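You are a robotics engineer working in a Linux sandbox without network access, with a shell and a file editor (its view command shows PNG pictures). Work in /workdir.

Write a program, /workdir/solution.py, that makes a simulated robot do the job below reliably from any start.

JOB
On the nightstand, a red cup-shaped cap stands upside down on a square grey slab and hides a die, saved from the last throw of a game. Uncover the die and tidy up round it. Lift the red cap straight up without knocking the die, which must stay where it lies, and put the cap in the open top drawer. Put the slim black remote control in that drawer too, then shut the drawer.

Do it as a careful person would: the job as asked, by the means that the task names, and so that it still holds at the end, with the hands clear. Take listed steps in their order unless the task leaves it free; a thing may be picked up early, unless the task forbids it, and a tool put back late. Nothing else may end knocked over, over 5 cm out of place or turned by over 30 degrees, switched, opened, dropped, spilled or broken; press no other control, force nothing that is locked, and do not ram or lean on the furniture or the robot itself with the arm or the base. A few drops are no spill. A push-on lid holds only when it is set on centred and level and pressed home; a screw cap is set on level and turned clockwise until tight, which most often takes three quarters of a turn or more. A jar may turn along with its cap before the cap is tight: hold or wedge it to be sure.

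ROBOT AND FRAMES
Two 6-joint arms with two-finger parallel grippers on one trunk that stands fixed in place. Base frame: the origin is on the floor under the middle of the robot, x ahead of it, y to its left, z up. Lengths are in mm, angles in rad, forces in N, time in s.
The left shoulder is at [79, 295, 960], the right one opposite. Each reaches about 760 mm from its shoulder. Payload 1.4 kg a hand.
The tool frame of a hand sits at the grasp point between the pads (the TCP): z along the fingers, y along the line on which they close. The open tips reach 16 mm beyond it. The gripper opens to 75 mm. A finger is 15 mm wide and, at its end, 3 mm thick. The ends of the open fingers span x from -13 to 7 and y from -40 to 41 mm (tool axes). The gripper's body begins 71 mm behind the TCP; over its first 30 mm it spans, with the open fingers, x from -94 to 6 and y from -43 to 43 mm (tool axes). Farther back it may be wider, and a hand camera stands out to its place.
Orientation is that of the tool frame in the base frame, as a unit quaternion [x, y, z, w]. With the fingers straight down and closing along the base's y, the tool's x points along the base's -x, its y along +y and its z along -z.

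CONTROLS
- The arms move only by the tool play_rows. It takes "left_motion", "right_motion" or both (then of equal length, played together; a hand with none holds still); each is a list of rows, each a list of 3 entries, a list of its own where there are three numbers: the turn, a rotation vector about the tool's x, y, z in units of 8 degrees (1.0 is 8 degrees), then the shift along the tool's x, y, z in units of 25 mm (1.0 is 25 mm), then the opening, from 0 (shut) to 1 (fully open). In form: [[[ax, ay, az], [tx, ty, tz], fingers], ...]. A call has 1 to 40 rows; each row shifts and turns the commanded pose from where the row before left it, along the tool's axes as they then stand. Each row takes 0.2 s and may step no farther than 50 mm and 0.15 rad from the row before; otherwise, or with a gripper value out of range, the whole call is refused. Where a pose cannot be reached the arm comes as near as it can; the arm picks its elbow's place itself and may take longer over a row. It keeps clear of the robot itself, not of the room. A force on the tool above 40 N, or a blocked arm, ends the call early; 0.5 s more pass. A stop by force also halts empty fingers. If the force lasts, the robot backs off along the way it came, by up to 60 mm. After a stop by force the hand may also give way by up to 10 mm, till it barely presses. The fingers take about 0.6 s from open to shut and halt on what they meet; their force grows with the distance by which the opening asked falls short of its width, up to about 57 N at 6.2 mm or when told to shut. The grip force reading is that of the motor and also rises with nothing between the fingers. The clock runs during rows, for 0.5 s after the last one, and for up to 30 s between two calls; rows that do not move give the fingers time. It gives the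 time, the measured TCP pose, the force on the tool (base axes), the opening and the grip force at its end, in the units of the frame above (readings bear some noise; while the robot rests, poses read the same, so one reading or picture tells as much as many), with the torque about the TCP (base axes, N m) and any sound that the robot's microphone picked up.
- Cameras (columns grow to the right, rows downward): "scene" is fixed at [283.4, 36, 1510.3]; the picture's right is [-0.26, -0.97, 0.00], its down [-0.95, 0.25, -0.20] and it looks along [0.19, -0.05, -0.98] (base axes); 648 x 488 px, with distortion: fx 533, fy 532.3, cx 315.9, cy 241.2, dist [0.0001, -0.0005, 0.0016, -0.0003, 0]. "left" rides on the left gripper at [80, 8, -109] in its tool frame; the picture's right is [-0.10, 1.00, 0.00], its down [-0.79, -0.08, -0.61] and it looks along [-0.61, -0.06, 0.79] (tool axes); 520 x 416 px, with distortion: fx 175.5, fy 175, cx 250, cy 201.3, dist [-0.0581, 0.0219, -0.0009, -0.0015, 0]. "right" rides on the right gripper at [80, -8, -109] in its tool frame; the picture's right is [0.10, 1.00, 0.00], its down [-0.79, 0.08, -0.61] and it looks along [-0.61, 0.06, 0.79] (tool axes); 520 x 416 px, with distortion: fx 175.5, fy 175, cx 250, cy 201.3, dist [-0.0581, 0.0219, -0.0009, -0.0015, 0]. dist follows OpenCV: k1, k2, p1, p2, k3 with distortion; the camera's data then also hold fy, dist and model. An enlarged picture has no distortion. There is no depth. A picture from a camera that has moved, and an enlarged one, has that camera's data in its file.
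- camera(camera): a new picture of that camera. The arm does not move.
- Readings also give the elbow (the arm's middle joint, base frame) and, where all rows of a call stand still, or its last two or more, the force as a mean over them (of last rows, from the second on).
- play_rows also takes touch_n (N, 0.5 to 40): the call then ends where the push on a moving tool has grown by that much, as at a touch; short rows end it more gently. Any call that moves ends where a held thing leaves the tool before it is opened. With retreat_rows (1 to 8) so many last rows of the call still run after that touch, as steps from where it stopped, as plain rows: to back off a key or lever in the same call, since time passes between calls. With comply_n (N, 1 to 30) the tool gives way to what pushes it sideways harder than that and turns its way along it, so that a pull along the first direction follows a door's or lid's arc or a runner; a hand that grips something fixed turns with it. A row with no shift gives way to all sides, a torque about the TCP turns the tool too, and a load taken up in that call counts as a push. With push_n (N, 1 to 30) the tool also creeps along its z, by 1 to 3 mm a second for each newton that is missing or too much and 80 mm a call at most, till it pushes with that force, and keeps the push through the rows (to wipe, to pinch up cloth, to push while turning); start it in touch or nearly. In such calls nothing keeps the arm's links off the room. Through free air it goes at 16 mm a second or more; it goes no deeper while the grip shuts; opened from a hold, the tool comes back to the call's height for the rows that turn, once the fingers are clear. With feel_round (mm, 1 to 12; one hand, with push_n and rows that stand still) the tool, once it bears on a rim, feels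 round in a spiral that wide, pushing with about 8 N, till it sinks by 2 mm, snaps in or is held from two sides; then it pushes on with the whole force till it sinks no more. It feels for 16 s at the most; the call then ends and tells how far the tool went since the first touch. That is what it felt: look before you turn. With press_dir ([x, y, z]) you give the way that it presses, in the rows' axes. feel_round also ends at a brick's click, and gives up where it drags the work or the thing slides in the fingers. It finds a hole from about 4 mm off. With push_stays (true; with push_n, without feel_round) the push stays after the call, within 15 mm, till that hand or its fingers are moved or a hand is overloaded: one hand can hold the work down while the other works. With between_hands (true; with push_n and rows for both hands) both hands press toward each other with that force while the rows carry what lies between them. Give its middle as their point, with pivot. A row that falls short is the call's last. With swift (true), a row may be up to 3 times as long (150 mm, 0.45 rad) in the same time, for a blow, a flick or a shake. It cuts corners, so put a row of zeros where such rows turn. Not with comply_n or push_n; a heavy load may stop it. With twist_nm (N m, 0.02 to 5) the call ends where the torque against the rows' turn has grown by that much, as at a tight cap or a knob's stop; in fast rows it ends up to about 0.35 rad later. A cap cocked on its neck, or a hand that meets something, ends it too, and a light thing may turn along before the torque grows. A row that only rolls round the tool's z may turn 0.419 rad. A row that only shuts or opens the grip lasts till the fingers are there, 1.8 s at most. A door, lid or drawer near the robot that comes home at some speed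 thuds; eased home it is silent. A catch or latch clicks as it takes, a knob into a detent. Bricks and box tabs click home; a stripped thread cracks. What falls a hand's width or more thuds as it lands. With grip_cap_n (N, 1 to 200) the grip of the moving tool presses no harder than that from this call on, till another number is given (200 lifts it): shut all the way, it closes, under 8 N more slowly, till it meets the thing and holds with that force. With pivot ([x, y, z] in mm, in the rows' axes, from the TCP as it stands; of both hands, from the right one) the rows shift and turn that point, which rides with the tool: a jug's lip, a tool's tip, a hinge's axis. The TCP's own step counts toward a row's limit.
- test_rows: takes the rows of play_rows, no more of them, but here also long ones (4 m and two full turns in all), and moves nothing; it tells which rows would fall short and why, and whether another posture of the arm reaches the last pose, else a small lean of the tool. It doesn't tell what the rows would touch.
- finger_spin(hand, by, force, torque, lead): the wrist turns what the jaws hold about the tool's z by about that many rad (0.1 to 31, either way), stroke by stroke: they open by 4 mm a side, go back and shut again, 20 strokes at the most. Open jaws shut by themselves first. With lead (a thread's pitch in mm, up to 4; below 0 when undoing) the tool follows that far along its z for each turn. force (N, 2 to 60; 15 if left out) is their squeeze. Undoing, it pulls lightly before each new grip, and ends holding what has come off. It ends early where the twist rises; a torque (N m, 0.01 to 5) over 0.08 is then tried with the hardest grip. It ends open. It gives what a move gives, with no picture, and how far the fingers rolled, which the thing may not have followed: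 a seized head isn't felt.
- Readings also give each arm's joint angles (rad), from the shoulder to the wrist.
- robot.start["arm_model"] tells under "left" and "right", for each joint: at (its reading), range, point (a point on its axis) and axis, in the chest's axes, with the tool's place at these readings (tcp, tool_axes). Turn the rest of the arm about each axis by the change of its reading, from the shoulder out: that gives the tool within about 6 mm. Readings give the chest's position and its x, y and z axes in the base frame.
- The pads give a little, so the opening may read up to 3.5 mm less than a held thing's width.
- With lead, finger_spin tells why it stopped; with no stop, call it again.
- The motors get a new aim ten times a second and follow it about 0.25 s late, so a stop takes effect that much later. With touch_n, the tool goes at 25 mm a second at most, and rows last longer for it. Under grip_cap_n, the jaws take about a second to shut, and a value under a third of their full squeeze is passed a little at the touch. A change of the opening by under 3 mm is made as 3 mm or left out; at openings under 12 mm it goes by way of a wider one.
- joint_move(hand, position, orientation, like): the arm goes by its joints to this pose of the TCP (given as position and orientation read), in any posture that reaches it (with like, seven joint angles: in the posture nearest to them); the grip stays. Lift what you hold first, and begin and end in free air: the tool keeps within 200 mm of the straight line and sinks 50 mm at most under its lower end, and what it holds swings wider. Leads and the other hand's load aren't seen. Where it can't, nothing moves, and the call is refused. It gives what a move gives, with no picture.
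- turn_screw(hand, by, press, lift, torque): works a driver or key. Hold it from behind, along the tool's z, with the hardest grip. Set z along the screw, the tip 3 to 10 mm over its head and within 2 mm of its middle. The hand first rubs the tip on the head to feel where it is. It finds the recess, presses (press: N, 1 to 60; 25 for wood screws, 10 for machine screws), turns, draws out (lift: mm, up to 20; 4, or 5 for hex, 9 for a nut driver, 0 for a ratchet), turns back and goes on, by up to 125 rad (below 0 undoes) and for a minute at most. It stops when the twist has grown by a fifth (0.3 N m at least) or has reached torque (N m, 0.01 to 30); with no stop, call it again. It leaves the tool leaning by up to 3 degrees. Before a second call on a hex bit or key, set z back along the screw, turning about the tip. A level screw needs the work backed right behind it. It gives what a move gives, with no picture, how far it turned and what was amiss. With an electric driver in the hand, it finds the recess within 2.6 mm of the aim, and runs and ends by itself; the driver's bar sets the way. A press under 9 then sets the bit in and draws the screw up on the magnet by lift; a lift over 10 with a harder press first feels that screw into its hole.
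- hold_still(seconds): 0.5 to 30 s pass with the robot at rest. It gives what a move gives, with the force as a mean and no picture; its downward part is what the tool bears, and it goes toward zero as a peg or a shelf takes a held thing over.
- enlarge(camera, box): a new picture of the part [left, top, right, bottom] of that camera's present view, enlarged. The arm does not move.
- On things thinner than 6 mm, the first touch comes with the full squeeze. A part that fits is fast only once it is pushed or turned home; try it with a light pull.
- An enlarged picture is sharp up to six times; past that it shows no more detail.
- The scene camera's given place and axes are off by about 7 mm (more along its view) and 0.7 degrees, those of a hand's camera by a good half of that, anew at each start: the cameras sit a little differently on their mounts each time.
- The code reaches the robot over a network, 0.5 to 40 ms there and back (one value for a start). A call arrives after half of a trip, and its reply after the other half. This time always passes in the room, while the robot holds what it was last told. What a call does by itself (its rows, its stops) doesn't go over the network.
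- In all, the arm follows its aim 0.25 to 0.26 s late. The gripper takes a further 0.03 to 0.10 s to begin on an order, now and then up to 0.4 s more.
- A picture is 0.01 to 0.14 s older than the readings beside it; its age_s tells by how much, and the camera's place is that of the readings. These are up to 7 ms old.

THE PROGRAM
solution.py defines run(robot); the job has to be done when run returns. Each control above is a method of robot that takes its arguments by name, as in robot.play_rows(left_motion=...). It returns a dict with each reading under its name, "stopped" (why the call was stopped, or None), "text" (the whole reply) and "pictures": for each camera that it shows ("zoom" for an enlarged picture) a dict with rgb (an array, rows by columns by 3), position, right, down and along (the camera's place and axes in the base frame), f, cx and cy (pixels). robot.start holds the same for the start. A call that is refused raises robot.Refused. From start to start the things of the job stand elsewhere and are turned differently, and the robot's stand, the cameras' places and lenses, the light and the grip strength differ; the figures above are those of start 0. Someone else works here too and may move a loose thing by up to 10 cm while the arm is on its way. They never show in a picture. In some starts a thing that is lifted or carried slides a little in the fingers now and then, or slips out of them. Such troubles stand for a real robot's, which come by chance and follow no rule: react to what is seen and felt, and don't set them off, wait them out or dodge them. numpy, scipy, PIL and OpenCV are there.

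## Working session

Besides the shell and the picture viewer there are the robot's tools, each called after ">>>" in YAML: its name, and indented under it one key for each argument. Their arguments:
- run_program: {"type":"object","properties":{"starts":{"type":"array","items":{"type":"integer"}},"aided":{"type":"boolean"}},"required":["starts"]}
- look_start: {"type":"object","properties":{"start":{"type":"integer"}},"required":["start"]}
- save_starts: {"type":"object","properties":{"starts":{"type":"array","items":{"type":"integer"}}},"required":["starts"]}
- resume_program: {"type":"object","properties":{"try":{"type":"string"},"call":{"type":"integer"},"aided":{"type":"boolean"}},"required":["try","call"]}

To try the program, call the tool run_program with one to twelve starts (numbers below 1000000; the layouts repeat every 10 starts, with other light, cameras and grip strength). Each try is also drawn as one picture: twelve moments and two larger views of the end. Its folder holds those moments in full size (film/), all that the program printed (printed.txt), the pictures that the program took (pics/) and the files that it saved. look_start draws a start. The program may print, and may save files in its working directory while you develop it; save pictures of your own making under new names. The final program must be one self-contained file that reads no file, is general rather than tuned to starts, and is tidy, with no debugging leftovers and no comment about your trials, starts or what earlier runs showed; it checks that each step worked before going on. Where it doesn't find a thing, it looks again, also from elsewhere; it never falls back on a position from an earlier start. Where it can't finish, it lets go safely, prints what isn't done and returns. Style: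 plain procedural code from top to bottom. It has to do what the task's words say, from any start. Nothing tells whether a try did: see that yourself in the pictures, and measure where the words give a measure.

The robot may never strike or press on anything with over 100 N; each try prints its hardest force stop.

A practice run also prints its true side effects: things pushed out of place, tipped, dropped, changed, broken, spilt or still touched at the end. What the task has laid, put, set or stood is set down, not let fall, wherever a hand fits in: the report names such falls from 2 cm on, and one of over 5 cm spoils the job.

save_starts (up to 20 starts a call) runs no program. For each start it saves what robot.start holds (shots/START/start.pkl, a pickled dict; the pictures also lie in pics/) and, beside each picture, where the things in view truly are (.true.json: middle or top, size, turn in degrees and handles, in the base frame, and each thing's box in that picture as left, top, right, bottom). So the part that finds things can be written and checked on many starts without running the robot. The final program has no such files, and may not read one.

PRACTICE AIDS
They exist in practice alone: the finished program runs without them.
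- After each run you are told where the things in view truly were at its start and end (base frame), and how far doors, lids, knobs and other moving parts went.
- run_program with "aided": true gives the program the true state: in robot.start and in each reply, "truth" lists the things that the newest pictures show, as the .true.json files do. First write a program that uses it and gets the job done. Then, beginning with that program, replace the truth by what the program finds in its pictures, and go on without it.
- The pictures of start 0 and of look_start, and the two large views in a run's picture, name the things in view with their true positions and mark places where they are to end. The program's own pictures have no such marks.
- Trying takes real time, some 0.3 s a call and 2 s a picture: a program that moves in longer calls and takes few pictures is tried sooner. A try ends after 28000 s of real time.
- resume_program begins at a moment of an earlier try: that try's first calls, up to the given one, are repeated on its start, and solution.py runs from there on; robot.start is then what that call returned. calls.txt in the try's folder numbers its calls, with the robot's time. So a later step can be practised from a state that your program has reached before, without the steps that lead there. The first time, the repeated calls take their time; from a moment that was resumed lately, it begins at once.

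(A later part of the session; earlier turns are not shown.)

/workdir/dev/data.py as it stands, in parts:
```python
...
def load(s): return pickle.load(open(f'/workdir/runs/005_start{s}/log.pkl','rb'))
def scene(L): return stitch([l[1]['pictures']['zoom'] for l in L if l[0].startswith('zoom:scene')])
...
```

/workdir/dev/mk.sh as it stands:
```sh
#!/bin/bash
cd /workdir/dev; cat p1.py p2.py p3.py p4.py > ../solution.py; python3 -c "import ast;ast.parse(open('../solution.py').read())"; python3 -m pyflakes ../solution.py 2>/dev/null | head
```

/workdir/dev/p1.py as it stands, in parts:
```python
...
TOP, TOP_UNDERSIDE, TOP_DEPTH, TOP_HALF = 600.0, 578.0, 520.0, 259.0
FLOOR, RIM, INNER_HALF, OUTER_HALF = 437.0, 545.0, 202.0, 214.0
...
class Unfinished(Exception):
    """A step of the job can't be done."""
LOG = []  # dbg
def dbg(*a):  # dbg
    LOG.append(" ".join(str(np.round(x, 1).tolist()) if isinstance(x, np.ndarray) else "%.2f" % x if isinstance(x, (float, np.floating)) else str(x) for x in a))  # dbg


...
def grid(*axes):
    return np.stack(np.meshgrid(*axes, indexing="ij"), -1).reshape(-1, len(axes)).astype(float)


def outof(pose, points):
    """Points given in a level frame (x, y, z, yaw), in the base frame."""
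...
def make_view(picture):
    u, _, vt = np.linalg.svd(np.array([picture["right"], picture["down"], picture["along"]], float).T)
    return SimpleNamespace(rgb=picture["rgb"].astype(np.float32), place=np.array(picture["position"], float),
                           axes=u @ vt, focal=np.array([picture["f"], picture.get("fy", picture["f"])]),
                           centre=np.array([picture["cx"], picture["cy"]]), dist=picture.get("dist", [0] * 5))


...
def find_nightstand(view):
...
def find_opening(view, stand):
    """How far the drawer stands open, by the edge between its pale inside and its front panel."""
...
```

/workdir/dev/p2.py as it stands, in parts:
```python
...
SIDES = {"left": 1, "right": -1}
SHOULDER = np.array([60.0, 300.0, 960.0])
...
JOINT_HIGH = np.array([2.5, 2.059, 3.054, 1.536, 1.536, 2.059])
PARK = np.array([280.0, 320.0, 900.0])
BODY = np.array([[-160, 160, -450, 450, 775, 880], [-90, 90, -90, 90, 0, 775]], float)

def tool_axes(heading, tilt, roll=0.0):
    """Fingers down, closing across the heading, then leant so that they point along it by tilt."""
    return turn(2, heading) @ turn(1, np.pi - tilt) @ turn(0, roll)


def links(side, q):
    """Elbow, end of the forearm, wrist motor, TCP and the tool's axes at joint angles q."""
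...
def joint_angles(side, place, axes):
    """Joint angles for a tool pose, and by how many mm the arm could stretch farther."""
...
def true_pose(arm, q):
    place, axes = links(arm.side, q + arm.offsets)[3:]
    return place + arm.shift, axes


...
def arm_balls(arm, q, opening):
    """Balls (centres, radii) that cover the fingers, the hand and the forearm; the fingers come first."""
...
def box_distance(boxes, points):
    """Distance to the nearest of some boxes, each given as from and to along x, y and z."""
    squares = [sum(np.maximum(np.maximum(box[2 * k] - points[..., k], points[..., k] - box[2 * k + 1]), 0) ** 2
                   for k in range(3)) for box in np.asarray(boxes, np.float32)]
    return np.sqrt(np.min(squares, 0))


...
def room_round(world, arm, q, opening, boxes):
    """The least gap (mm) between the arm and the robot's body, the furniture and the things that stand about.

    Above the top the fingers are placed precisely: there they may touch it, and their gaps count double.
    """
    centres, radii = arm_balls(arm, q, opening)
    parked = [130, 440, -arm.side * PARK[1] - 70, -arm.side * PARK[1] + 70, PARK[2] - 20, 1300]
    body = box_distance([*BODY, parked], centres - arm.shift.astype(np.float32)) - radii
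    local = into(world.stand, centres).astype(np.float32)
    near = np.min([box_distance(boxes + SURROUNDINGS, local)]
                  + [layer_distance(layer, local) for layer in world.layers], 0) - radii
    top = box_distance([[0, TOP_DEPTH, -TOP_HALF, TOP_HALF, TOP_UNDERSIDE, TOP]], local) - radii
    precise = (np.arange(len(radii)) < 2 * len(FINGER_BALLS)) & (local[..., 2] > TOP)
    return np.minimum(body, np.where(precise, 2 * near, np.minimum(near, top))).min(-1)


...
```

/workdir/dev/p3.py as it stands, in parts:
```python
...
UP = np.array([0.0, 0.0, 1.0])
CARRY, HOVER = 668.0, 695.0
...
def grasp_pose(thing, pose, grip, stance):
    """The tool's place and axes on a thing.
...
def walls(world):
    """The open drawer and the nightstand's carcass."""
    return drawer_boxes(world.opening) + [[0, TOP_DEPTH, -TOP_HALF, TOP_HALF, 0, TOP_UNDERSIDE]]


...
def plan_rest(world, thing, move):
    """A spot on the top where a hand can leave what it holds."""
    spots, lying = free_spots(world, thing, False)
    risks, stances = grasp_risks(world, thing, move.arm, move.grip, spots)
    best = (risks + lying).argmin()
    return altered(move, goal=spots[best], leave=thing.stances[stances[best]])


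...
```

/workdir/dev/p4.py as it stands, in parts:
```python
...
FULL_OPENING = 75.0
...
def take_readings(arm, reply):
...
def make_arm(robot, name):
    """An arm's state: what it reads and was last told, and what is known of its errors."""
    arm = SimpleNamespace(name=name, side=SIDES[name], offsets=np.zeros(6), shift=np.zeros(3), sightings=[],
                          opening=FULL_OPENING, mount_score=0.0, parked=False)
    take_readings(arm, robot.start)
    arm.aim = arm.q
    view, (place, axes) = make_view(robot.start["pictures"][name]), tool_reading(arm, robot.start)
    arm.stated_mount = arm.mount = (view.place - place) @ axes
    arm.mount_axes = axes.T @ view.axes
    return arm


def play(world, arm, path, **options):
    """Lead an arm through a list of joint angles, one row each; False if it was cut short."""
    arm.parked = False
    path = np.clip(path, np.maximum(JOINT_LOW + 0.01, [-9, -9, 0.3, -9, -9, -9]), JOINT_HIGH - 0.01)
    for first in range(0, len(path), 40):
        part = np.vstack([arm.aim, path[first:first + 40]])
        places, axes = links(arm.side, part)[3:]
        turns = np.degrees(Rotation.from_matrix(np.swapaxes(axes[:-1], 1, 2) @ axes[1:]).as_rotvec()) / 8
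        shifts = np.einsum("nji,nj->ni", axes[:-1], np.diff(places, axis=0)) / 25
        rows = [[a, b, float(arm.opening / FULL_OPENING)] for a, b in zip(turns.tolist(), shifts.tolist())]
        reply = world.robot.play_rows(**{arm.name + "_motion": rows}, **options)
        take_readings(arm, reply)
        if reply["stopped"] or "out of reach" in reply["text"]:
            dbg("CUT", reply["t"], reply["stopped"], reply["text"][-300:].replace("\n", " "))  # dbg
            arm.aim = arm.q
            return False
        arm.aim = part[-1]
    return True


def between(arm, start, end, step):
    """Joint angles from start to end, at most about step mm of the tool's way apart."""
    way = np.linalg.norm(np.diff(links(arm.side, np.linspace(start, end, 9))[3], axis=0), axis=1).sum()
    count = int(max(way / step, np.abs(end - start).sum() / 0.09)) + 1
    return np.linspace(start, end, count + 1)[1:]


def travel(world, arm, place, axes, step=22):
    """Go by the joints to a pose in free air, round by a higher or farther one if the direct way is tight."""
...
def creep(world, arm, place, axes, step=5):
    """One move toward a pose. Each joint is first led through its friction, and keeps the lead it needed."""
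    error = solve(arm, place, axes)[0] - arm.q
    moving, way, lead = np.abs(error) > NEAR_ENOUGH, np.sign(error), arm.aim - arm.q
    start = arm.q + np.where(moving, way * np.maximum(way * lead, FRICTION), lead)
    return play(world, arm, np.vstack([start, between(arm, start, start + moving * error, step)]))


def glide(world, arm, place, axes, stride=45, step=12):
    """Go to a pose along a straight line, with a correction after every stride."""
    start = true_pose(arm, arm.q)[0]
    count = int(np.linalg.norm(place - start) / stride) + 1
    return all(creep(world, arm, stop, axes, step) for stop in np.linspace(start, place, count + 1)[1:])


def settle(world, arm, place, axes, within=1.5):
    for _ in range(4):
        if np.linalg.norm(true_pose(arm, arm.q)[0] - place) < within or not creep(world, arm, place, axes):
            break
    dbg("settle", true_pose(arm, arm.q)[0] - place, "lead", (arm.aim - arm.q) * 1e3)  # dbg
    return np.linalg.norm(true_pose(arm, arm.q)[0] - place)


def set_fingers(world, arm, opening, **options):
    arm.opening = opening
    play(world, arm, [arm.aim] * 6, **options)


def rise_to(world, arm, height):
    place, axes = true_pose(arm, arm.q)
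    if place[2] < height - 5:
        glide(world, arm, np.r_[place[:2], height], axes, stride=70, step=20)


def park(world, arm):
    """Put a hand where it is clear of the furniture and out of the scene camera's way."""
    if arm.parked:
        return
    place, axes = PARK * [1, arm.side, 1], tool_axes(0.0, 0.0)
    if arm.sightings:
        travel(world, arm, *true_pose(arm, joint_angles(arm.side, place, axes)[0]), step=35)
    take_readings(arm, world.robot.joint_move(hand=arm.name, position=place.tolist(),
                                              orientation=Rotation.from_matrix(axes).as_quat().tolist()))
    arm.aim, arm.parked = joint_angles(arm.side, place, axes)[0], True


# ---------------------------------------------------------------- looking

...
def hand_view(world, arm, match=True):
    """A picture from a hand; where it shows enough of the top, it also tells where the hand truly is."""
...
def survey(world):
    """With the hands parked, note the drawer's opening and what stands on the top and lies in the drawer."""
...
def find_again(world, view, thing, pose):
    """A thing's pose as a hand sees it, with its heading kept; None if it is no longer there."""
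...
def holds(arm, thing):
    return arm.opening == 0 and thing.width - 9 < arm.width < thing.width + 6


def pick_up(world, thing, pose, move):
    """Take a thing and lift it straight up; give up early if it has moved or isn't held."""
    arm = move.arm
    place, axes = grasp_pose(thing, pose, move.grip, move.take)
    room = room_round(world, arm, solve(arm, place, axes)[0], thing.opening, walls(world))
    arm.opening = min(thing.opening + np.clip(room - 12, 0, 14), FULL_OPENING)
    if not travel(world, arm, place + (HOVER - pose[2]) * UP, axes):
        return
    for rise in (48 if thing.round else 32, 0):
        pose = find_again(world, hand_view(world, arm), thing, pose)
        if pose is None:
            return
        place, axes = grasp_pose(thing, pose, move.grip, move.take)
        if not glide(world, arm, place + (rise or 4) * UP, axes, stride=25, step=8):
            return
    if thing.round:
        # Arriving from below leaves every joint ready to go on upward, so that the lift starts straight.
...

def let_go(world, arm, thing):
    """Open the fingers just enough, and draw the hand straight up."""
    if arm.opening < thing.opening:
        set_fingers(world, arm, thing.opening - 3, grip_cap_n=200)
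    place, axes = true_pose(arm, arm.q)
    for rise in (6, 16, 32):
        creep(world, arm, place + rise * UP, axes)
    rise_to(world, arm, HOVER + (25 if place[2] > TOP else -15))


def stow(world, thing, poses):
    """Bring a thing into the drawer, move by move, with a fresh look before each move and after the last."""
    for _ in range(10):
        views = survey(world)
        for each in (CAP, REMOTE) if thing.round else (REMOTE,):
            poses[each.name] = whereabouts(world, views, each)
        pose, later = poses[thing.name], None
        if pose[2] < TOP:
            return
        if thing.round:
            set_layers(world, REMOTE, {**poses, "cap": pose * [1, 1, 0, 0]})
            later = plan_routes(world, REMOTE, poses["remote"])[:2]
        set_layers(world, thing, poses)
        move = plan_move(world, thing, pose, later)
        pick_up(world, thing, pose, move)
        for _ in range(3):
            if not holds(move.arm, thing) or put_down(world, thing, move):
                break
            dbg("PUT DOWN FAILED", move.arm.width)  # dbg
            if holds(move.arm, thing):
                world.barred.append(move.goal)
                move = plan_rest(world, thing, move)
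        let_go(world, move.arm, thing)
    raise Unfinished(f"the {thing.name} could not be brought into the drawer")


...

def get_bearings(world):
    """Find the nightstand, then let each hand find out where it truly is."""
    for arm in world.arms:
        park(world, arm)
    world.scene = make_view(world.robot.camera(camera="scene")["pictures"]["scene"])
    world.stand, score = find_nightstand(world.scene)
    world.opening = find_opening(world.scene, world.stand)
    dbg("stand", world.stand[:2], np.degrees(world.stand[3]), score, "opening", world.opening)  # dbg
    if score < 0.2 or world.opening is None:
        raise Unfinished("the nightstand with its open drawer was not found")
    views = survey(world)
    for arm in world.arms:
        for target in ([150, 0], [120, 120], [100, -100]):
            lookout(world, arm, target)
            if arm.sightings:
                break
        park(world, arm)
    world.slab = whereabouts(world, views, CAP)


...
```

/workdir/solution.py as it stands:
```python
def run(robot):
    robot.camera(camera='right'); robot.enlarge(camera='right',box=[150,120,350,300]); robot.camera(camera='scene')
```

View /workdir/dev/a.png

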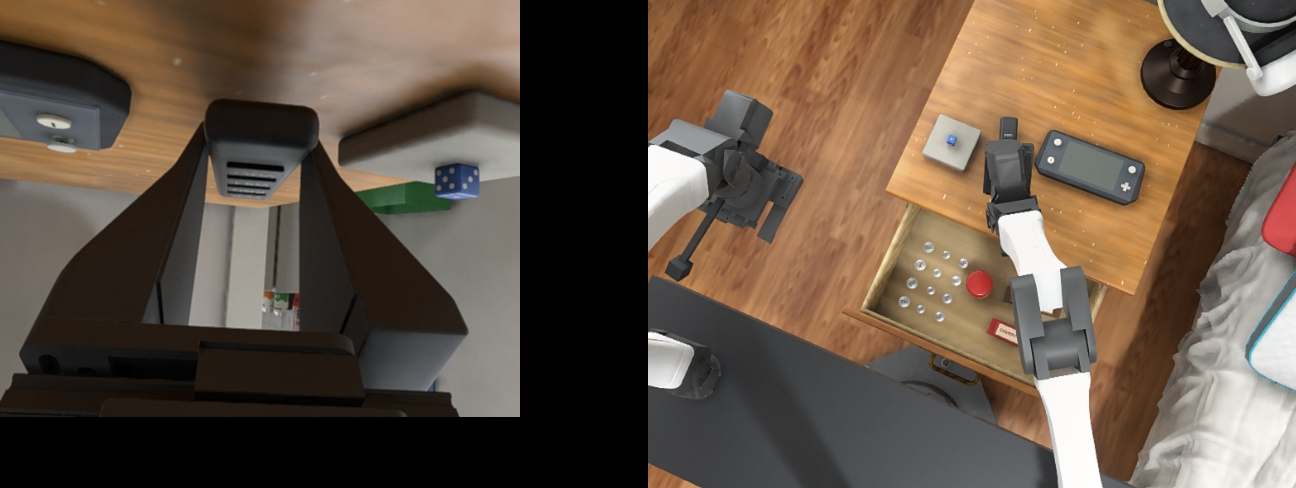

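```bash
cd /workdir/dev && python3 - <<'E'
def rep(s,a,b,n=1):
    assert s.count(a)>=1,a
    return s.replace(a,b) if n==0 else s.replace(a,b,n)
s=open('p2.py').read()
s=rep(s,"PARK = np.array([280.0, 320.0, 900.0])\n","")
s=rep(s,'''    parked = [130, 440, -arm.side * PARK[1] - 70, -arm.side * PARK[1] + 70, PARK[2] - 20, 1300]
    body = box_distance([*BODY, parked], centres - arm.shift.astype(np.float32)) - radii
''','''    parked = [box for other in world.arms if other is not arm for box in other.parked_boxes]
    body = box_distance([*BODY, *parked], centres - arm.shift.astype(np.float32)) - radii
''')
open('p2.py','w').write(s)

s=open('p4.py').read()
s=rep(s,"opening=FULL_OPENING, mount_score=0.0, parked=False)","opening=FULL_OPENING, mount_score=0.0, parked=False, parked_boxes=[])")
s=rep(s,'''        reply = world.robot.play_rows(**{arm.name + "_motion": rows}, **options)
        take_readings(arm, reply)
''','''        try:
            reply = world.robot.play_rows(**{arm.name + "_motion": rows}, **options)
        except world.robot.Refused:
            dbg("CUT refused")  # dbg
            return False
        take_readings(arm, reply)
''')
s=rep(s,'''reply["text"][-300:].replace("\\n", " "))  # dbg''','''"" if reply["stopped"] else reply["text"][-200:].replace("\\n", " "))  # dbg''')
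s=rep(s,'''    return play(world, arm, np.vstack([start, between(arm, start, start + moving * error, step)]))''',
'''    return play(world, arm, np.vstack([between(arm, arm.aim, start, 40),
                                       between(arm, start, start + moving * error, step)]))''')
a=s.index('def park('); b=s.index('# ---------------------------------------------------------------- looking')
s=s[:a]+'''def choose_parking(world, arm):
    """Choose where an arm waits: clear of the furniture, and hiding as little as can be from the scene camera."""
    swing, out = grid(np.radians(np.arange(0, 76, 15)), [220, 290]).T
    places = np.c_[SHOULDER[0] + out * np.cos(swing), arm.side * (SHOULDER[1] + out * np.sin(swing)),
                   np.full(len(out), 900)]
    postures = joint_angles(arm.side, places, tool_axes(arm.side * swing, 0.0))[0]
    centres, radii = arm_balls(arm, postures, FULL_OPENING)
    centres, radii = np.hstack([centres, links(arm.side, postures)[0][:, None]]), np.r_[radii, 55]
    across = np.arange(-240, 241, 40)
    rays = outof(world.stand, np.vstack([grid(np.arange(0, 361, 40), across, [TOP]),
                                         grid(np.arange(-240, 0, 40), across, [FLOOR, RIM])])) - world.scene.place
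    rays /= np.linalg.norm(rays, axis=1, keepdims=True)
    gaps = np.linalg.norm(np.cross((centres - world.scene.place)[:, :, None], rays), axis=-1) - radii[:, None]
    hidden = np.clip(1 - gaps.min(1) / 40, 0, 1).mean(1)
    room = room_round(world, arm, postures, FULL_OPENING, walls(world))
    best = (hidden + 0.01 * swing + out / 20000 + np.maximum(60 - room, 0) / 100).argmin()
    dbg("parking", arm.name, places[best], "hidden", hidden[best], hidden[0], "room", room[best])  # dbg
    arm.parking = postures[best]
    arm.parked_boxes = [np.c_[(centres[best] - radii[:, None]).min(0), (centres[best] + radii[:, None]).max(0)].ravel()]


def park(world, arm):
    """Bring an arm to its parking place; the move by the joints makes sure of what it was last told."""
    if arm.parked:
        return
    place, axes = links(arm.side, arm.parking)[3:]
    travel(world, arm, *true_pose(arm, arm.parking), step=35)
    take_readings(arm, world.robot.joint_move(hand=arm.name, position=place.tolist(),
                                              orientation=Rotation.from_matrix(axes).as_quat().tolist()))
    arm.aim, arm.parked = arm.parking, True


'''+s[b:]
a=s.index('    for rise in (48 if thing.round else 32, 0):'); b=s.index('def let_go')
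s=s[:a]+'''    for rise in (48 if thing.round else 32, 5):
        pose = find_again(world, hand_view(world, arm), thing, pose)
        if pose is None:
            return
        place, axes = grasp_pose(thing, pose, move.grip, move.take)
        if not glide(world, arm, place + rise * UP, axes, stride=25, step=8):
            return
    if thing.round:
        # Arriving from below leaves every joint ready to go on upward, so that the lift starts straight.
        creep(world, arm, place - 4 * UP, axes)
        settle(world, arm, place, axes)
    else:
        lower_to_rest(world, arm, place, axes)
    miss = true_pose(arm, arm.q)[0] - place
    if np.linalg.norm(miss[:2]) > 9 or miss[2] > 8:
        dbg("MISS", miss)  # dbg
        return
    view = hand_view(world, arm, match=False); find_again(world, view, thing, pose)  # dbg
    set_fingers(world, arm, 0.0, grip_cap_n=thing.squeeze)
    dbg("gripped", arm.width, true_pose(arm, arm.q)[0] - place)  # dbg
    start = true_pose(arm, arm.q)[0]
    move.higher = start[2] - place[2]
    for rise in (3, 6, 10, 15, 22, 30, 40) if thing.round else (4, 9, 16, 30):
        if not (holds(arm, thing) and creep(world, arm, start + rise * UP, axes)):
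            return
        dbg("   lift", true_pose(arm, arm.q)[0] - start, arm.width)  # dbg
    glide(world, arm, start + (CARRY - pose[2]) * UP, axes)


def lower_to_rest(world, arm, place, axes):
    """Lower a hand till it or its load is borne, and tell how far above the expected place that is."""
    held_back = 0.0
    for _ in range(70):
        height = true_pose(arm, arm.q)[0][2]
        if not creep(world, arm, np.r_[place[:2], height - 4], axes):
            break
        if not held_back:
            touching = arm.aim
        above = true_pose(arm, arm.q)[0][2] - place[2]
        sunk = height - place[2] - above
        held_back = held_back + 4 - sunk if sunk < 2 else 0.0
        dbg("   lower", true_pose(arm, arm.q)[0] - place, "held", held_back, "F", arm.force)  # dbg
        if held_back > (7 if above < 6 else 20):
            play(world, arm, between(arm, arm.aim, touching, 8))
            break
    return true_pose(arm, arm.q)[0][2] - place[2]


def put_down(world, thing, move):
    """Carry a held thing to its spot and set it down; False if it is lost or can't be got there."""
    arm = move.arm
    place, axes = grasp_pose(thing, move.goal, move.grip, move.leave)
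    place = place + move.higher * UP
    above = place + (CARRY - move.goal[2]) * UP
    rise_to(world, arm, above[2])
    if not (holds(arm, thing) and travel(world, arm, above, axes, step=18) and holds(arm, thing)):
        return False
    hand_view(world, arm)
    settle(world, arm, above, axes, within=3)
    if not (holds(arm, thing) and glide(world, arm, place + 14 * UP, axes) and holds(arm, thing)):
        return False
    return lower_to_rest(world, arm, place, axes) < 25


'''+s[b:]
s=rep(s,'''                move = plan_rest(world, thing, move)
''','''                move = plan_rest(world, thing, move)
        else:
            lower_to_rest(world, move.arm, *true_pose(move.arm, move.arm.q))
''')
a=s.index('def get_bearings'); b=s.index('    views = survey(world)\n    for arm in world.arms:\n        for target')
s=s[:a]+'''def get_bearings(world):
    """Find the nightstand, again with the arms out of the way; then let each hand find out where it truly is."""
    world.scene, best = make_view(world.robot.start["pictures"]["scene"]), 0.0
    for attempt in range(3):
        stand, score = find_nightstand(world.scene)
        opening = find_opening(world.scene, stand)
        dbg("stand", stand[:2], np.degrees(stand[3]), score, "opening", opening)  # dbg
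        if attempt and score > 0.2 and opening is not None:
            world.stand, world.opening = stand, opening
            break
        world.stand, world.opening = stand, opening or 0.0
        for arm in world.arms:
            choose_parking(world, arm)
            park(world, arm)
        world.scene = make_view(world.robot.camera(camera="scene")["pictures"]["scene"])
    else:
        raise Unfinished("the nightstand with its open drawer was not found")
'''+s[b:]
s=rep(s,'''    world.scene, best = make_view(world.robot.start["pictures"]["scene"]), 0.0''','''    world.scene = make_view(world.robot.start["pictures"]["scene"])''')
s=rep(s,'''        if attempt and score > 0.2 and opening is not None:
            world.stand, world.opening = stand, opening
            break
        world.stand, world.opening = stand, opening or 0.0
''','''        world.stand, world.opening = stand, opening or 0.0
        if attempt and score > 0.2 and opening:
            break
''')
s=rep(s,"    arm.parking = postures[best]\n","    arm.parking, arm.parked = postures[best], False\n")
open('p4.py','w').write(s)
E
./mk.sh
cat > u7.py <<'E'
exec(open('../solution.py').read())
for s in range(40):
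    r=pickle.load(open(f'../shots/{s}/start.pkl','rb')); robot=SimpleNamespace(start=r)
    w=SimpleNamespace(robot=robot,arms=[make_arm(robot,n) for n in SIDES],layers=[]); w.scene=make_view(r['pictures']['scene'])
    w.stand,sc=find_nightstand(w.scene); w.opening=find_opening(w.scene,w.stand) or 0
    for a in w.arms: choose_parking(w,a)
    print(s,'%.2f'%sc,w.opening,' '.join(LOG).replace('parking','').replace('.0,',',').replace(', 900.0','')); LOG.clear()
E
python3 u7.py
```

```text
0 0.61 267.0  left [280, 300] hidden 0.00 0.00 room 113.16  right [280, -300] hidden 0.00 0.00 room 113.16
1 0.41 260.0  left [280, 300] hidden 0.00 0.00 room 113.16  right [272.5, -356.9] hidden 0.00 0.01 room 95.76
2 0.47 263.0  left [280, 300] hidden 0.00 0.00 room 113.16  right [280, -300] hidden 0.00 0.00 room 113.16
3 0.51 269.0  left [280, 300] hidden 0.00 0.00 room 113.16  right [280, -300] hidden 0.00 0.00 room 113.16
4 0.71 275.0  left [280, 300] hidden 0.00 0.00 room 113.16  right [280, -300] hidden 0.00 0.00 room 113.16
5 0.33 268.0  left [280, 300] hidden 0.00 0.00 room 113.16  right [280, -300] hidden 0.00 0.00 room 113.16
6 0.58 266.0  left [280, 300] hidden 0.00 0.00 room 113.16  right [280, -300] hidden 0.00 0.00 room 113.16
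7 0.59 269.0  left [280, 300] hidden 0.00 0.00 room 113.16  right [280, -300] hidden 0.00 0.00 room 113.16
8 0.45 270.0  left [280, 300] hidden 0.00 0.00 room 113.16  right [280, -300] hidden 0.00 0.00 room 113.16
9 0.51 270.0  left [280, 300] hidden 0.00 0.00 room 84.63  right [280, -300] hidden 0.00 0.00 room 113.16
10 0.58 275.0  left [280, 300] hidden 0.00 0.00 room 113.16  right [272.5, -356.9] hidden 0.00 0.00 room 95.76
11 0.38 270.0  left [272.5, 356.9] hidden 0.00 0.00 room 95.76  right [280, -300] hidden 0.00 0.00 room 113.16
12 0.68 271.0  left [280, 300] hidden 0.00 0.00 room 113.16  right [280, -300] hidden 0.00 0.00 room 113.16
13 0.42 274.0  left [272.5, 356.9] hidden 0.00 0.01 room 95.76  right [280, -300] hidden 0.00 0.00 room 113.16
14 0.42 270.0  left [280, 300] hidden 0.00 0.00 room 113.16  right [280, -300] hidden 0.00 0.00 room 113.16
15 0.38 271.0  left [280, 300] hidden 0.00 0.00 room 113.16  right [280, -300] hidden 0.00 0.00 room 113.16
16 0.45 271.0  left [280, 300] hidden 0.00 0.00 room 113.16  right [272.5, -356.9] hidden 0.00 0.01 room 95.76
17 0.73 274.0  left [280, 300] hidden 0.00 0.00 room 113.16  right [272.5, -356.9] hidden 0.00 0.00 room 95.76
18 0.33 273.0  left [280, 300] hidden 0.00 0.00 room 113.16  right [280, -300] hidden 0.00 0.00 room 113.16
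19 0.36 271.0  left [280, 300] hidden 0.00 0.00 room 104.57  right [280, -300] hidden 0.00 0.00 room 113.16
20 0.53 275.0  left [135.1, 580.1] hidden 0.01 0.47 room 113.92  right [280, -300] hidden 0.00 0.00 room 113.16
21 0.51 269.0  left [280, 300] hidden 0.00 0.00 room 113.16  right [280, -300] hidden 0.00 0.00 room 113.16
22 0.44 276.0  left [280, 300] hidden 0.00 0.00 room 113.16  right [280, -300] hidden 0.00 0.00 room 113.16
23 0.57 272.0  left [280, 300] hidden 0.00 0.00 room 113.16  right [280, -300] hidden 0.00 0.00 room 113.16
24 0.44 275.0  left [272.5, 356.9] hidden 0.00 0.05 room 95.76  right [280, -300] hidden 0.00 0.00 room 113.16
25 0.42 269.0  left [280, 300] hidden 0.00 0.00 room 113.16  right [280, -300] hidden 0.00 0.00 room 113.16
26 0.45 269.0  left [272.5, 356.9] hidden 0.00 0.02 room 95.76  right [280, -300] hidden 0.00 0.00 room 113.16
27 0.75 276.0  left [280, 300] hidden 0.00 0.00 room 113.16  right [272.5, -356.9] hidden 0.00 0.01 room 95.76
28 0.40 270.0  left [280, 300] hidden 0.00 0.00 room 113.16  right [280, -300] hidden 0.00 0.00 room 113.16
29 0.37 270.0  left [280, 300] hidden 0.00 0.00 room 90.94  right [280, -300] hidden 0.00 0.00 room 113.16
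30 0.73 271.0  left [280, 300] hidden 0.00 0.00 room 113.16  right [280, -300] hidden 0.00 0.00 room 113.16
31 0.52 271.0  left [280, 300] hidden 0.00 0.00 room 113.16  right [250.5, -410] hidden 0.00 0.08 room 64.96
32 0.58 268.0  left [280, 300] hidden 0.00 0.00 room 113.16  right [272.5, -356.9] hidden 0.00 0.01 room 95.76
33 0.74 271.0  left [280, 300] hidden 0.00 0.00 room 113.16  right [272.5, -356.9] hidden 0.00 0.01 room 95.76
34 0.62 268.0  left [280, 300] hidden 0.00 0.00 room 113.16  right [272.5, -356.9] hidden 0.00 0.02 room 95.76
35 0.38 270.0  left [280, 300] hidden 0.00 0.00 room 113.16  right [280, -300] hidden 0.00 0.00 room 113.16
36 0.56 265.0  left [280, 300] hidden 0.00 0.00 room 113.16  right [280, -300] hidden 0.00 0.00 room 113.16
37 0.36 269.0  left [280, 300] hidden 0.00 0.00 room 113.16  right [280, -300] hidden 0.00 0.00 room 113.16
38 0.46 269.0  left [280, 300] hidden 0.00 0.00 room 113.16  right [280, -300] hidden 0.00 0.00 room 113.16
39 0.56 270.0  left [280, 300] hidden 0.00 0.00 room 99.16  right [280, -300] hidden 0.00 0.00 room 113.16
```

```bash
cd /workdir; cat dev/mk.sh; wc -l dev/p?.py; cat dev/p1.py
```

```text
#!/bin/bash
cd /workdir/dev; cat p1.py p2.py p3.py p4.py > ../solution.py; python3 -c "import ast;ast.parse(open('../solution.py').read())"; python3 -m pyflakes ../solution.py 2>/dev/null | head
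  263 dev/p1.py
  179 dev/p2.py
  178 dev/p3.py
  534 dev/p4.py
 1154 total
import itertools
import pickle  # dbg
from types import SimpleNamespace

import cv2
import numpy as np
from scipy.optimize import least_squares
from scipy.spatial.transform import Rotation

# Furniture, in mm. The nightstand's frame has its origin in the middle of the top's front
# edge, its first axis pointing into the nightstand and its second to the left.
TOP, TOP_UNDERSIDE, TOP_DEPTH, TOP_HALF = 600.0, 578.0, 520.0, 259.0
FLOOR, RIM, INNER_HALF, OUTER_HALF = 437.0, 545.0, 202.0, 214.0
PANEL_TOP, PANEL_HALF, PANEL_THICK, FRONT_THICK, SHUT_FACE = 565.0, 244.0, 18.0, 30.0, 22.0
SLAB_HEIGHT = 18.0
CAP_RADIUS, CAP_HEIGHT = 28.5, 52.0
REMOTE_LENGTH, REMOTE_WIDTH, REMOTE_HEIGHT = 140.0, 34.0, 14.0


class Unfinished(Exception):
    """A step of the job can't be done."""

LOG = []  # dbg
def dbg(*a):  # dbg
    LOG.append(" ".join(str(np.round(x, 1).tolist()) if isinstance(x, np.ndarray) else "%.2f" % x if isinstance(x, (float, np.floating)) else str(x) for x in a))  # dbg


# ---------------------------------------------------------------- geometry

def turn(axis, angle):
    """Rotation matrices about x, y or z (axis 0, 1 or 2), for one angle or many."""
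    c, s = np.cos(angle), np.sin(angle)
    i, j = (axis + 1) % 3, (axis + 2) % 3
    R = np.zeros(np.shape(angle) + (3, 3))
    R[..., axis, axis] = 1
    R[..., i, i], R[..., i, j], R[..., j, i], R[..., j, j] = c, -s, s, c
    return R


def grid(*axes):
    return np.stack(np.meshgrid(*axes, indexing="ij"), -1).reshape(-1, len(axes)).astype(float)


def outof(pose, points):
    """Points given in a level frame (x, y, z, yaw), in the base frame."""
    pose, points = np.asarray(pose), np.asarray(points)
    c, s = np.cos(pose[..., 3]), np.sin(pose[..., 3])
    return np.stack([pose[..., 0] + c * points[..., 0] - s * points[..., 1],
                     pose[..., 1] + s * points[..., 0] + c * points[..., 1],
                     pose[..., 2] + points[..., 2]], -1)


def into(pose, points):
    """Points of the base frame, in a level frame (x, y, z, yaw)."""
    return (np.asarray(points) - pose[:3]) @ turn(2, pose[3])


# ---------------------------------------------------------------- pictures

def make_view(picture):
    u, _, vt = np.linalg.svd(np.array([picture["right"], picture["down"], picture["along"]], float).T)
    return SimpleNamespace(rgb=picture["rgb"].astype(np.float32), place=np.array(picture["position"], float),
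                           axes=u @ vt, focal=np.array([picture["f"], picture.get("fy", picture["f"])]),
                           centre=np.array([picture["cx"], picture["cy"]]), dist=picture.get("dist", [0] * 5))


def altered(view, **changes):
    return SimpleNamespace(**{**vars(view), **changes})


def project(view, points):
    """Pixels of base-frame points; those not well in front of the camera fall outside the picture."""
    local = (points - view.place) @ view.axes
    xy = local[..., :2] / np.maximum(local[..., 2:], 1e-3)
    rr = (xy * xy).sum(-1, keepdims=True)
    pixels = view.centre + view.focal * xy * (1 + rr * (view.dist[0] + rr * view.dist[1]))
    return np.where(rr < 4, pixels, -10).astype(np.float32)


def sample(view, image, points):
    """The image at the pixels of points (rows by columns by 3); NaN outside the picture."""
    pixels = project(view, points)
    return cv2.remap(image, pixels, None, cv2.INTER_LINEAR, borderValue=(np.nan,) * 3)


def paleness_of(rgb):
    """Highest for the drawer's inside, middling for the top and for grey things, lowest for the floor."""
    r, g, b = cv2.split(cv2.GaussianBlur(rgb, (0, 0), 1.0) + 1)
    return 12 * (np.clip(g / r, 0.6, 0.95) - 0.7) * np.clip(((g - b) / r - 0.08) / 0.08, 0, 1)


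def redness_of(rgb):
    r, g, b = cv2.split(rgb)
    return (r - 2 * g + b) / 50


def blackness_of(rgb):
    r, _, b = cv2.split(rgb)
    return (b - r) / 70 - 0.9 * np.log(r + 15)


def light_greyness_of(rgb):
    r, _, b = cv2.split(rgb)
    return 2 * np.clip(b / np.nanmedian(r), 0, 1) * np.clip((b / (r + 1) - 0.5) / 0.25, 0, 1)


# ---------------------------------------------------------------- finding things by their outlines

def edge(start, end, low, high, count, sign=1):
    """Samples along an upright face: place, outward normal (to the right of its run), heights, sign."""
    run = np.subtract(end, start)
    normal = np.array([run[1], -run[0]]) / np.hypot(*run)
    return [[*(start + run * k), *normal, low, high, sign] for k in (np.arange(count) + 0.5) / count]


def box_outline(length, width, height, along, across):
    x, y = length / 2, width / 2
    return np.array(edge((-x, -y), (x, -y), 0, height, along) + edge((x, -y), (x, y), 0, height, across)
                    + edge((x, y), (-x, y), 0, height, along) + edge((-x, y), (-x, -y), 0, height, across))


def round_outline(radius, height):
    return np.array([[radius * np.cos(a), radius * np.sin(a), np.cos(a), np.sin(a), 0, height, 1]
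                     for a in np.arange(32) * np.pi / 16])


def contrast(view, feature, outline, poses, reach):
    """For each pose, the share of the outline across which the feature steps as it should."""
    scores = []
    for first in range(0, len(poses), 4000):
        part = poses[first:first + 4000, None]
        points = outof(part, outline[:, [0, 1, 4]])
        normals = outof(part * [0, 0, 0, 1], outline[:, [2, 3, 4]] * [1, 1, 0])
        hidden = ((view.place - points) * normals).sum(-1) < 0
        points[..., 2] += hidden * (outline[:, 5] - outline[:, 4])
        normals[..., 2] = np.where(hidden, 0.7, -0.7) * (outline[:, 5] > outline[:, 4])
        step = sample(view, feature, points - reach * normals) - sample(view, feature, points + reach * normals)
        scores.append(np.nan_to_num(np.tanh(step * outline[:, 6])).mean(1))
    return np.concatenate(scores)


def fit_outline(view, feature, outline, seeds, step, yaw_step):
    """The best pose near any of the seeds and its score, searched from coarse to fine."""
    moves = grid([0, -1, 1], [0, -1, 1], [0], [0, -1, 1] if yaw_step else [0]) * [1, 1, 1, yaw_step / step]
    poses = seeds[np.argsort(-contrast(view, feature, outline, seeds, step + 2))[:40]]
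    while step > 0.2:
        step *= 0.7
        tries = poses[:, None] + step * moves
        scores = contrast(view, feature, outline, tries.reshape(-1, 4), step + 2).reshape(len(poses), -1)
        poses = tries[np.arange(len(poses)), scores.argmax(1)]
    return poses[scores.max(1).argmax()], scores.max()


def find_nightstand(view):
    top = (TOP_UNDERSIDE, TOP)
    outline = np.array(
        edge((0, -TOP_HALF), (400, -TOP_HALF), *top, 12) + edge((400, TOP_HALF), (0, TOP_HALF), *top, 12)
        + edge((0, 180), (0, -180), *top, 20, sign=-1)
        + edge((-200, -OUTER_HALF), (-30, -OUTER_HALF), FLOOR, RIM, 8)
        + edge((-30, OUTER_HALF), (-200, OUTER_HALF), FLOOR, RIM, 8))
    seeds = grid(np.arange(200, 800, 20), np.arange(-450, 450, 20), [0], np.radians(np.arange(-135, 136, 5)))
    paleness = paleness_of(view.rgb)
    r, g, b = cv2.split(cv2.GaussianBlur(view.rgb, (0, 0), 1.0))
    orange = np.clip(((g - b) / np.maximum(r - b, 0.3 * r + 5) - 0.42) / 0.08, 0, 1) * (paleness < 1.5)
    fill = sum(share(view, colour, seeds, points) for colour, points in (
        (np.clip(paleness - 1, 0, 1), grid([-170, -110, -50], np.linspace(-170, 170, 6), [RIM])),
        (orange, grid([30, 120, 210, 300], np.linspace(-220, 220, 5), [TOP]))))
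    near = (np.abs(seeds - seeds[fill.argmax()]) <= [100, 100, 0, 0.45]).all(1)
    return fit_outline(view, paleness, outline, seeds[near], 20, np.radians(5))


def find_opening(view, stand):
    """How far the drawer stands open, by the edge between its pale inside and its front panel."""
    back = SHUT_FACE + PANEL_THICK
    outline = np.array(edge((back, -190), (back, 190), RIM, PANEL_TOP, 30, sign=-1))
    openings = np.arange(0.0, 340.0)
    poses = np.c_[outof(stand, grid(-openings, [0], [0])), np.full(len(openings), stand[3])]
    scores = sum(contrast(view, paleness_of(view.rgb), outline, poses, reach) for reach in (3, 8)) / 2
    return openings[scores.argmax()] if scores.max() > 0.25 else None


def share(view, image, poses, points):
    """For each pose, the image's mean over points that ride with it."""
    return np.concatenate([np.nan_to_num(sample(view, image, outof(poses[first:first + 4000, None], points))).mean(1)
                           for first in range(0, len(poses), 4000)])


# ---------------------------------------------------------------- where a hand's camera is

def bare_wood(rgb):
    r, g, b = cv2.split(cv2.GaussianBlur(np.nan_to_num(rgb), (0, 0), 1.0) + 1)
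    wood = (g > 0.55 * r) & (g - b > 0.1 * r) & (r > 70)
    return cv2.morphologyEx(wood.astype(np.uint8), cv2.MORPH_CLOSE, np.ones((9, 9))) > 0


def top_points(stand, height):
    """The top, millimetre by millimetre, as an image of points."""
    rows, columns = np.arange(TOP_DEPTH), np.arange(-TOP_HALF, TOP_HALF)
    return outof(stand, grid(rows, columns, [height])).reshape(len(rows), len(columns), 3)


def grain_of(view, points):
    """The top's grain as this view shows it, and where it shows it."""
    rgb = sample(view, view.rgb, points)
    blur = ((points - view.place) ** 2).sum(-1) / (view.place[2] - TOP) / view.focal[0]
    seen = cv2.erode((bare_wood(rgb) & (blur < 6)).astype(np.float32), np.ones((9, 9)), borderValue=0)
    light = np.log(np.nan_to_num(rgb[..., 1] + rgb[..., 2]) + 20) * seen
    fine, broad = (cv2.GaussianBlur(light, (0, 0), s) / (cv2.GaussianBlur(seen, (0, 0), s) + 1e-4) for s in (1.3, 6))
    return (fine - broad) * seen, seen


def match_patches(chart, grain, seen, half, span):
    """Patches of a view's grain found in the chart: their pixel, their shift and its certainty."""
    known = np.pad(chart.grain, span)
    matches = []
    for i, j in itertools.product(*(range(half, size - half, half) for size in grain.shape)):
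        patch = np.s_[i - half:i + half + 1, j - half:j + half + 1]
        if (seen[patch] * chart.seen[patch]).mean() < 0.55:
            continue
        fit = cv2.matchTemplate(known[i - half:i + half + 2 * span + 1, j - half:j + half + 2 * span + 1],
                                grain[patch], cv2.TM_CCORR_NORMED)
        a, b = np.unravel_index(fit.argmax(), fit.shape)
        if not 0.45 < fit[a, b] < 1 or min(a, b) == 0 or max(a, b) == 2 * span:
            continue
        n = fit[a - 1:a + 2, b - 1:b + 2].astype(float)
        mixed = (n[0, 2] + n[2, 0] - n[0, 0] - n[2, 2]) / 4
        bend = np.array([[2 * n[1, 1] - n[0, 1] - n[2, 1], mixed], [mixed, 2 * n[1, 1] - n[1, 0] - n[1, 2]]])
        if np.linalg.eigvalsh(bend)[0] > 1e-4:
            peak = np.clip(np.linalg.solve(bend, [n[2, 1] - n[0, 1], n[1, 2] - n[1, 0]]) / 2, -1, 1)
            matches.append(((i, j), peak + [a - span, b - span], np.linalg.cholesky(4 * bend / (1.05 - n[1, 1])).T))
    return [np.array(column) for column in zip(*matches)]


def shifted(view, change):
    return altered(view, place=view.place + change[:3],
                   axes=Rotation.from_rotvec(change[3:]).as_matrix() @ view.axes)


def locate(chart, view, spans):
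    """The view with its place corrected by the grain of the top, or None if they don't match."""
    points = top_points(chart.stand, TOP)
    change = np.zeros(6)
    for span in spans:
        guess = shifted(view, change)
        matches = match_patches(chart, *grain_of(guess, points), 35 if span > 10 else 20, span)
        if not matches or len(matches[0]) < 5:
            return None
        pixels, shifts, certainty = matches
        rays = (points[tuple(pixels.T)] - guess.place) @ guess.axes
        marks = pixels + shifts - [0, TOP_HALF]

        def misses(change):
            moved = shifted(view, change)
            ahead = rays @ moved.axes.T
            hits = into(chart.stand, moved.place + ahead * (TOP - moved.place[2]) / ahead[:, 2:])
            return np.einsum("nij,nj->ni", certainty, hits[:, :2] - marks)

        for slack in (8, 4, 2, 1) if span > 10 else (1, 0.5):
            change = least_squares(lambda x: np.r_[misses(x).ravel(), x[:3] / 30, x[3:] / 0.15], change,
                                   loss="cauchy", f_scale=slack, x_scale=[1, 1, 1, 0.005, 0.005, 0.005]).x
    good = (np.linalg.norm(misses(change), axis=1) < 1).sum()
    locate.info = (int(good), len(pixels), change)  # dbg
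    return shifted(view, change) if good >= max(18, 0.5 * len(pixels)) else None
```

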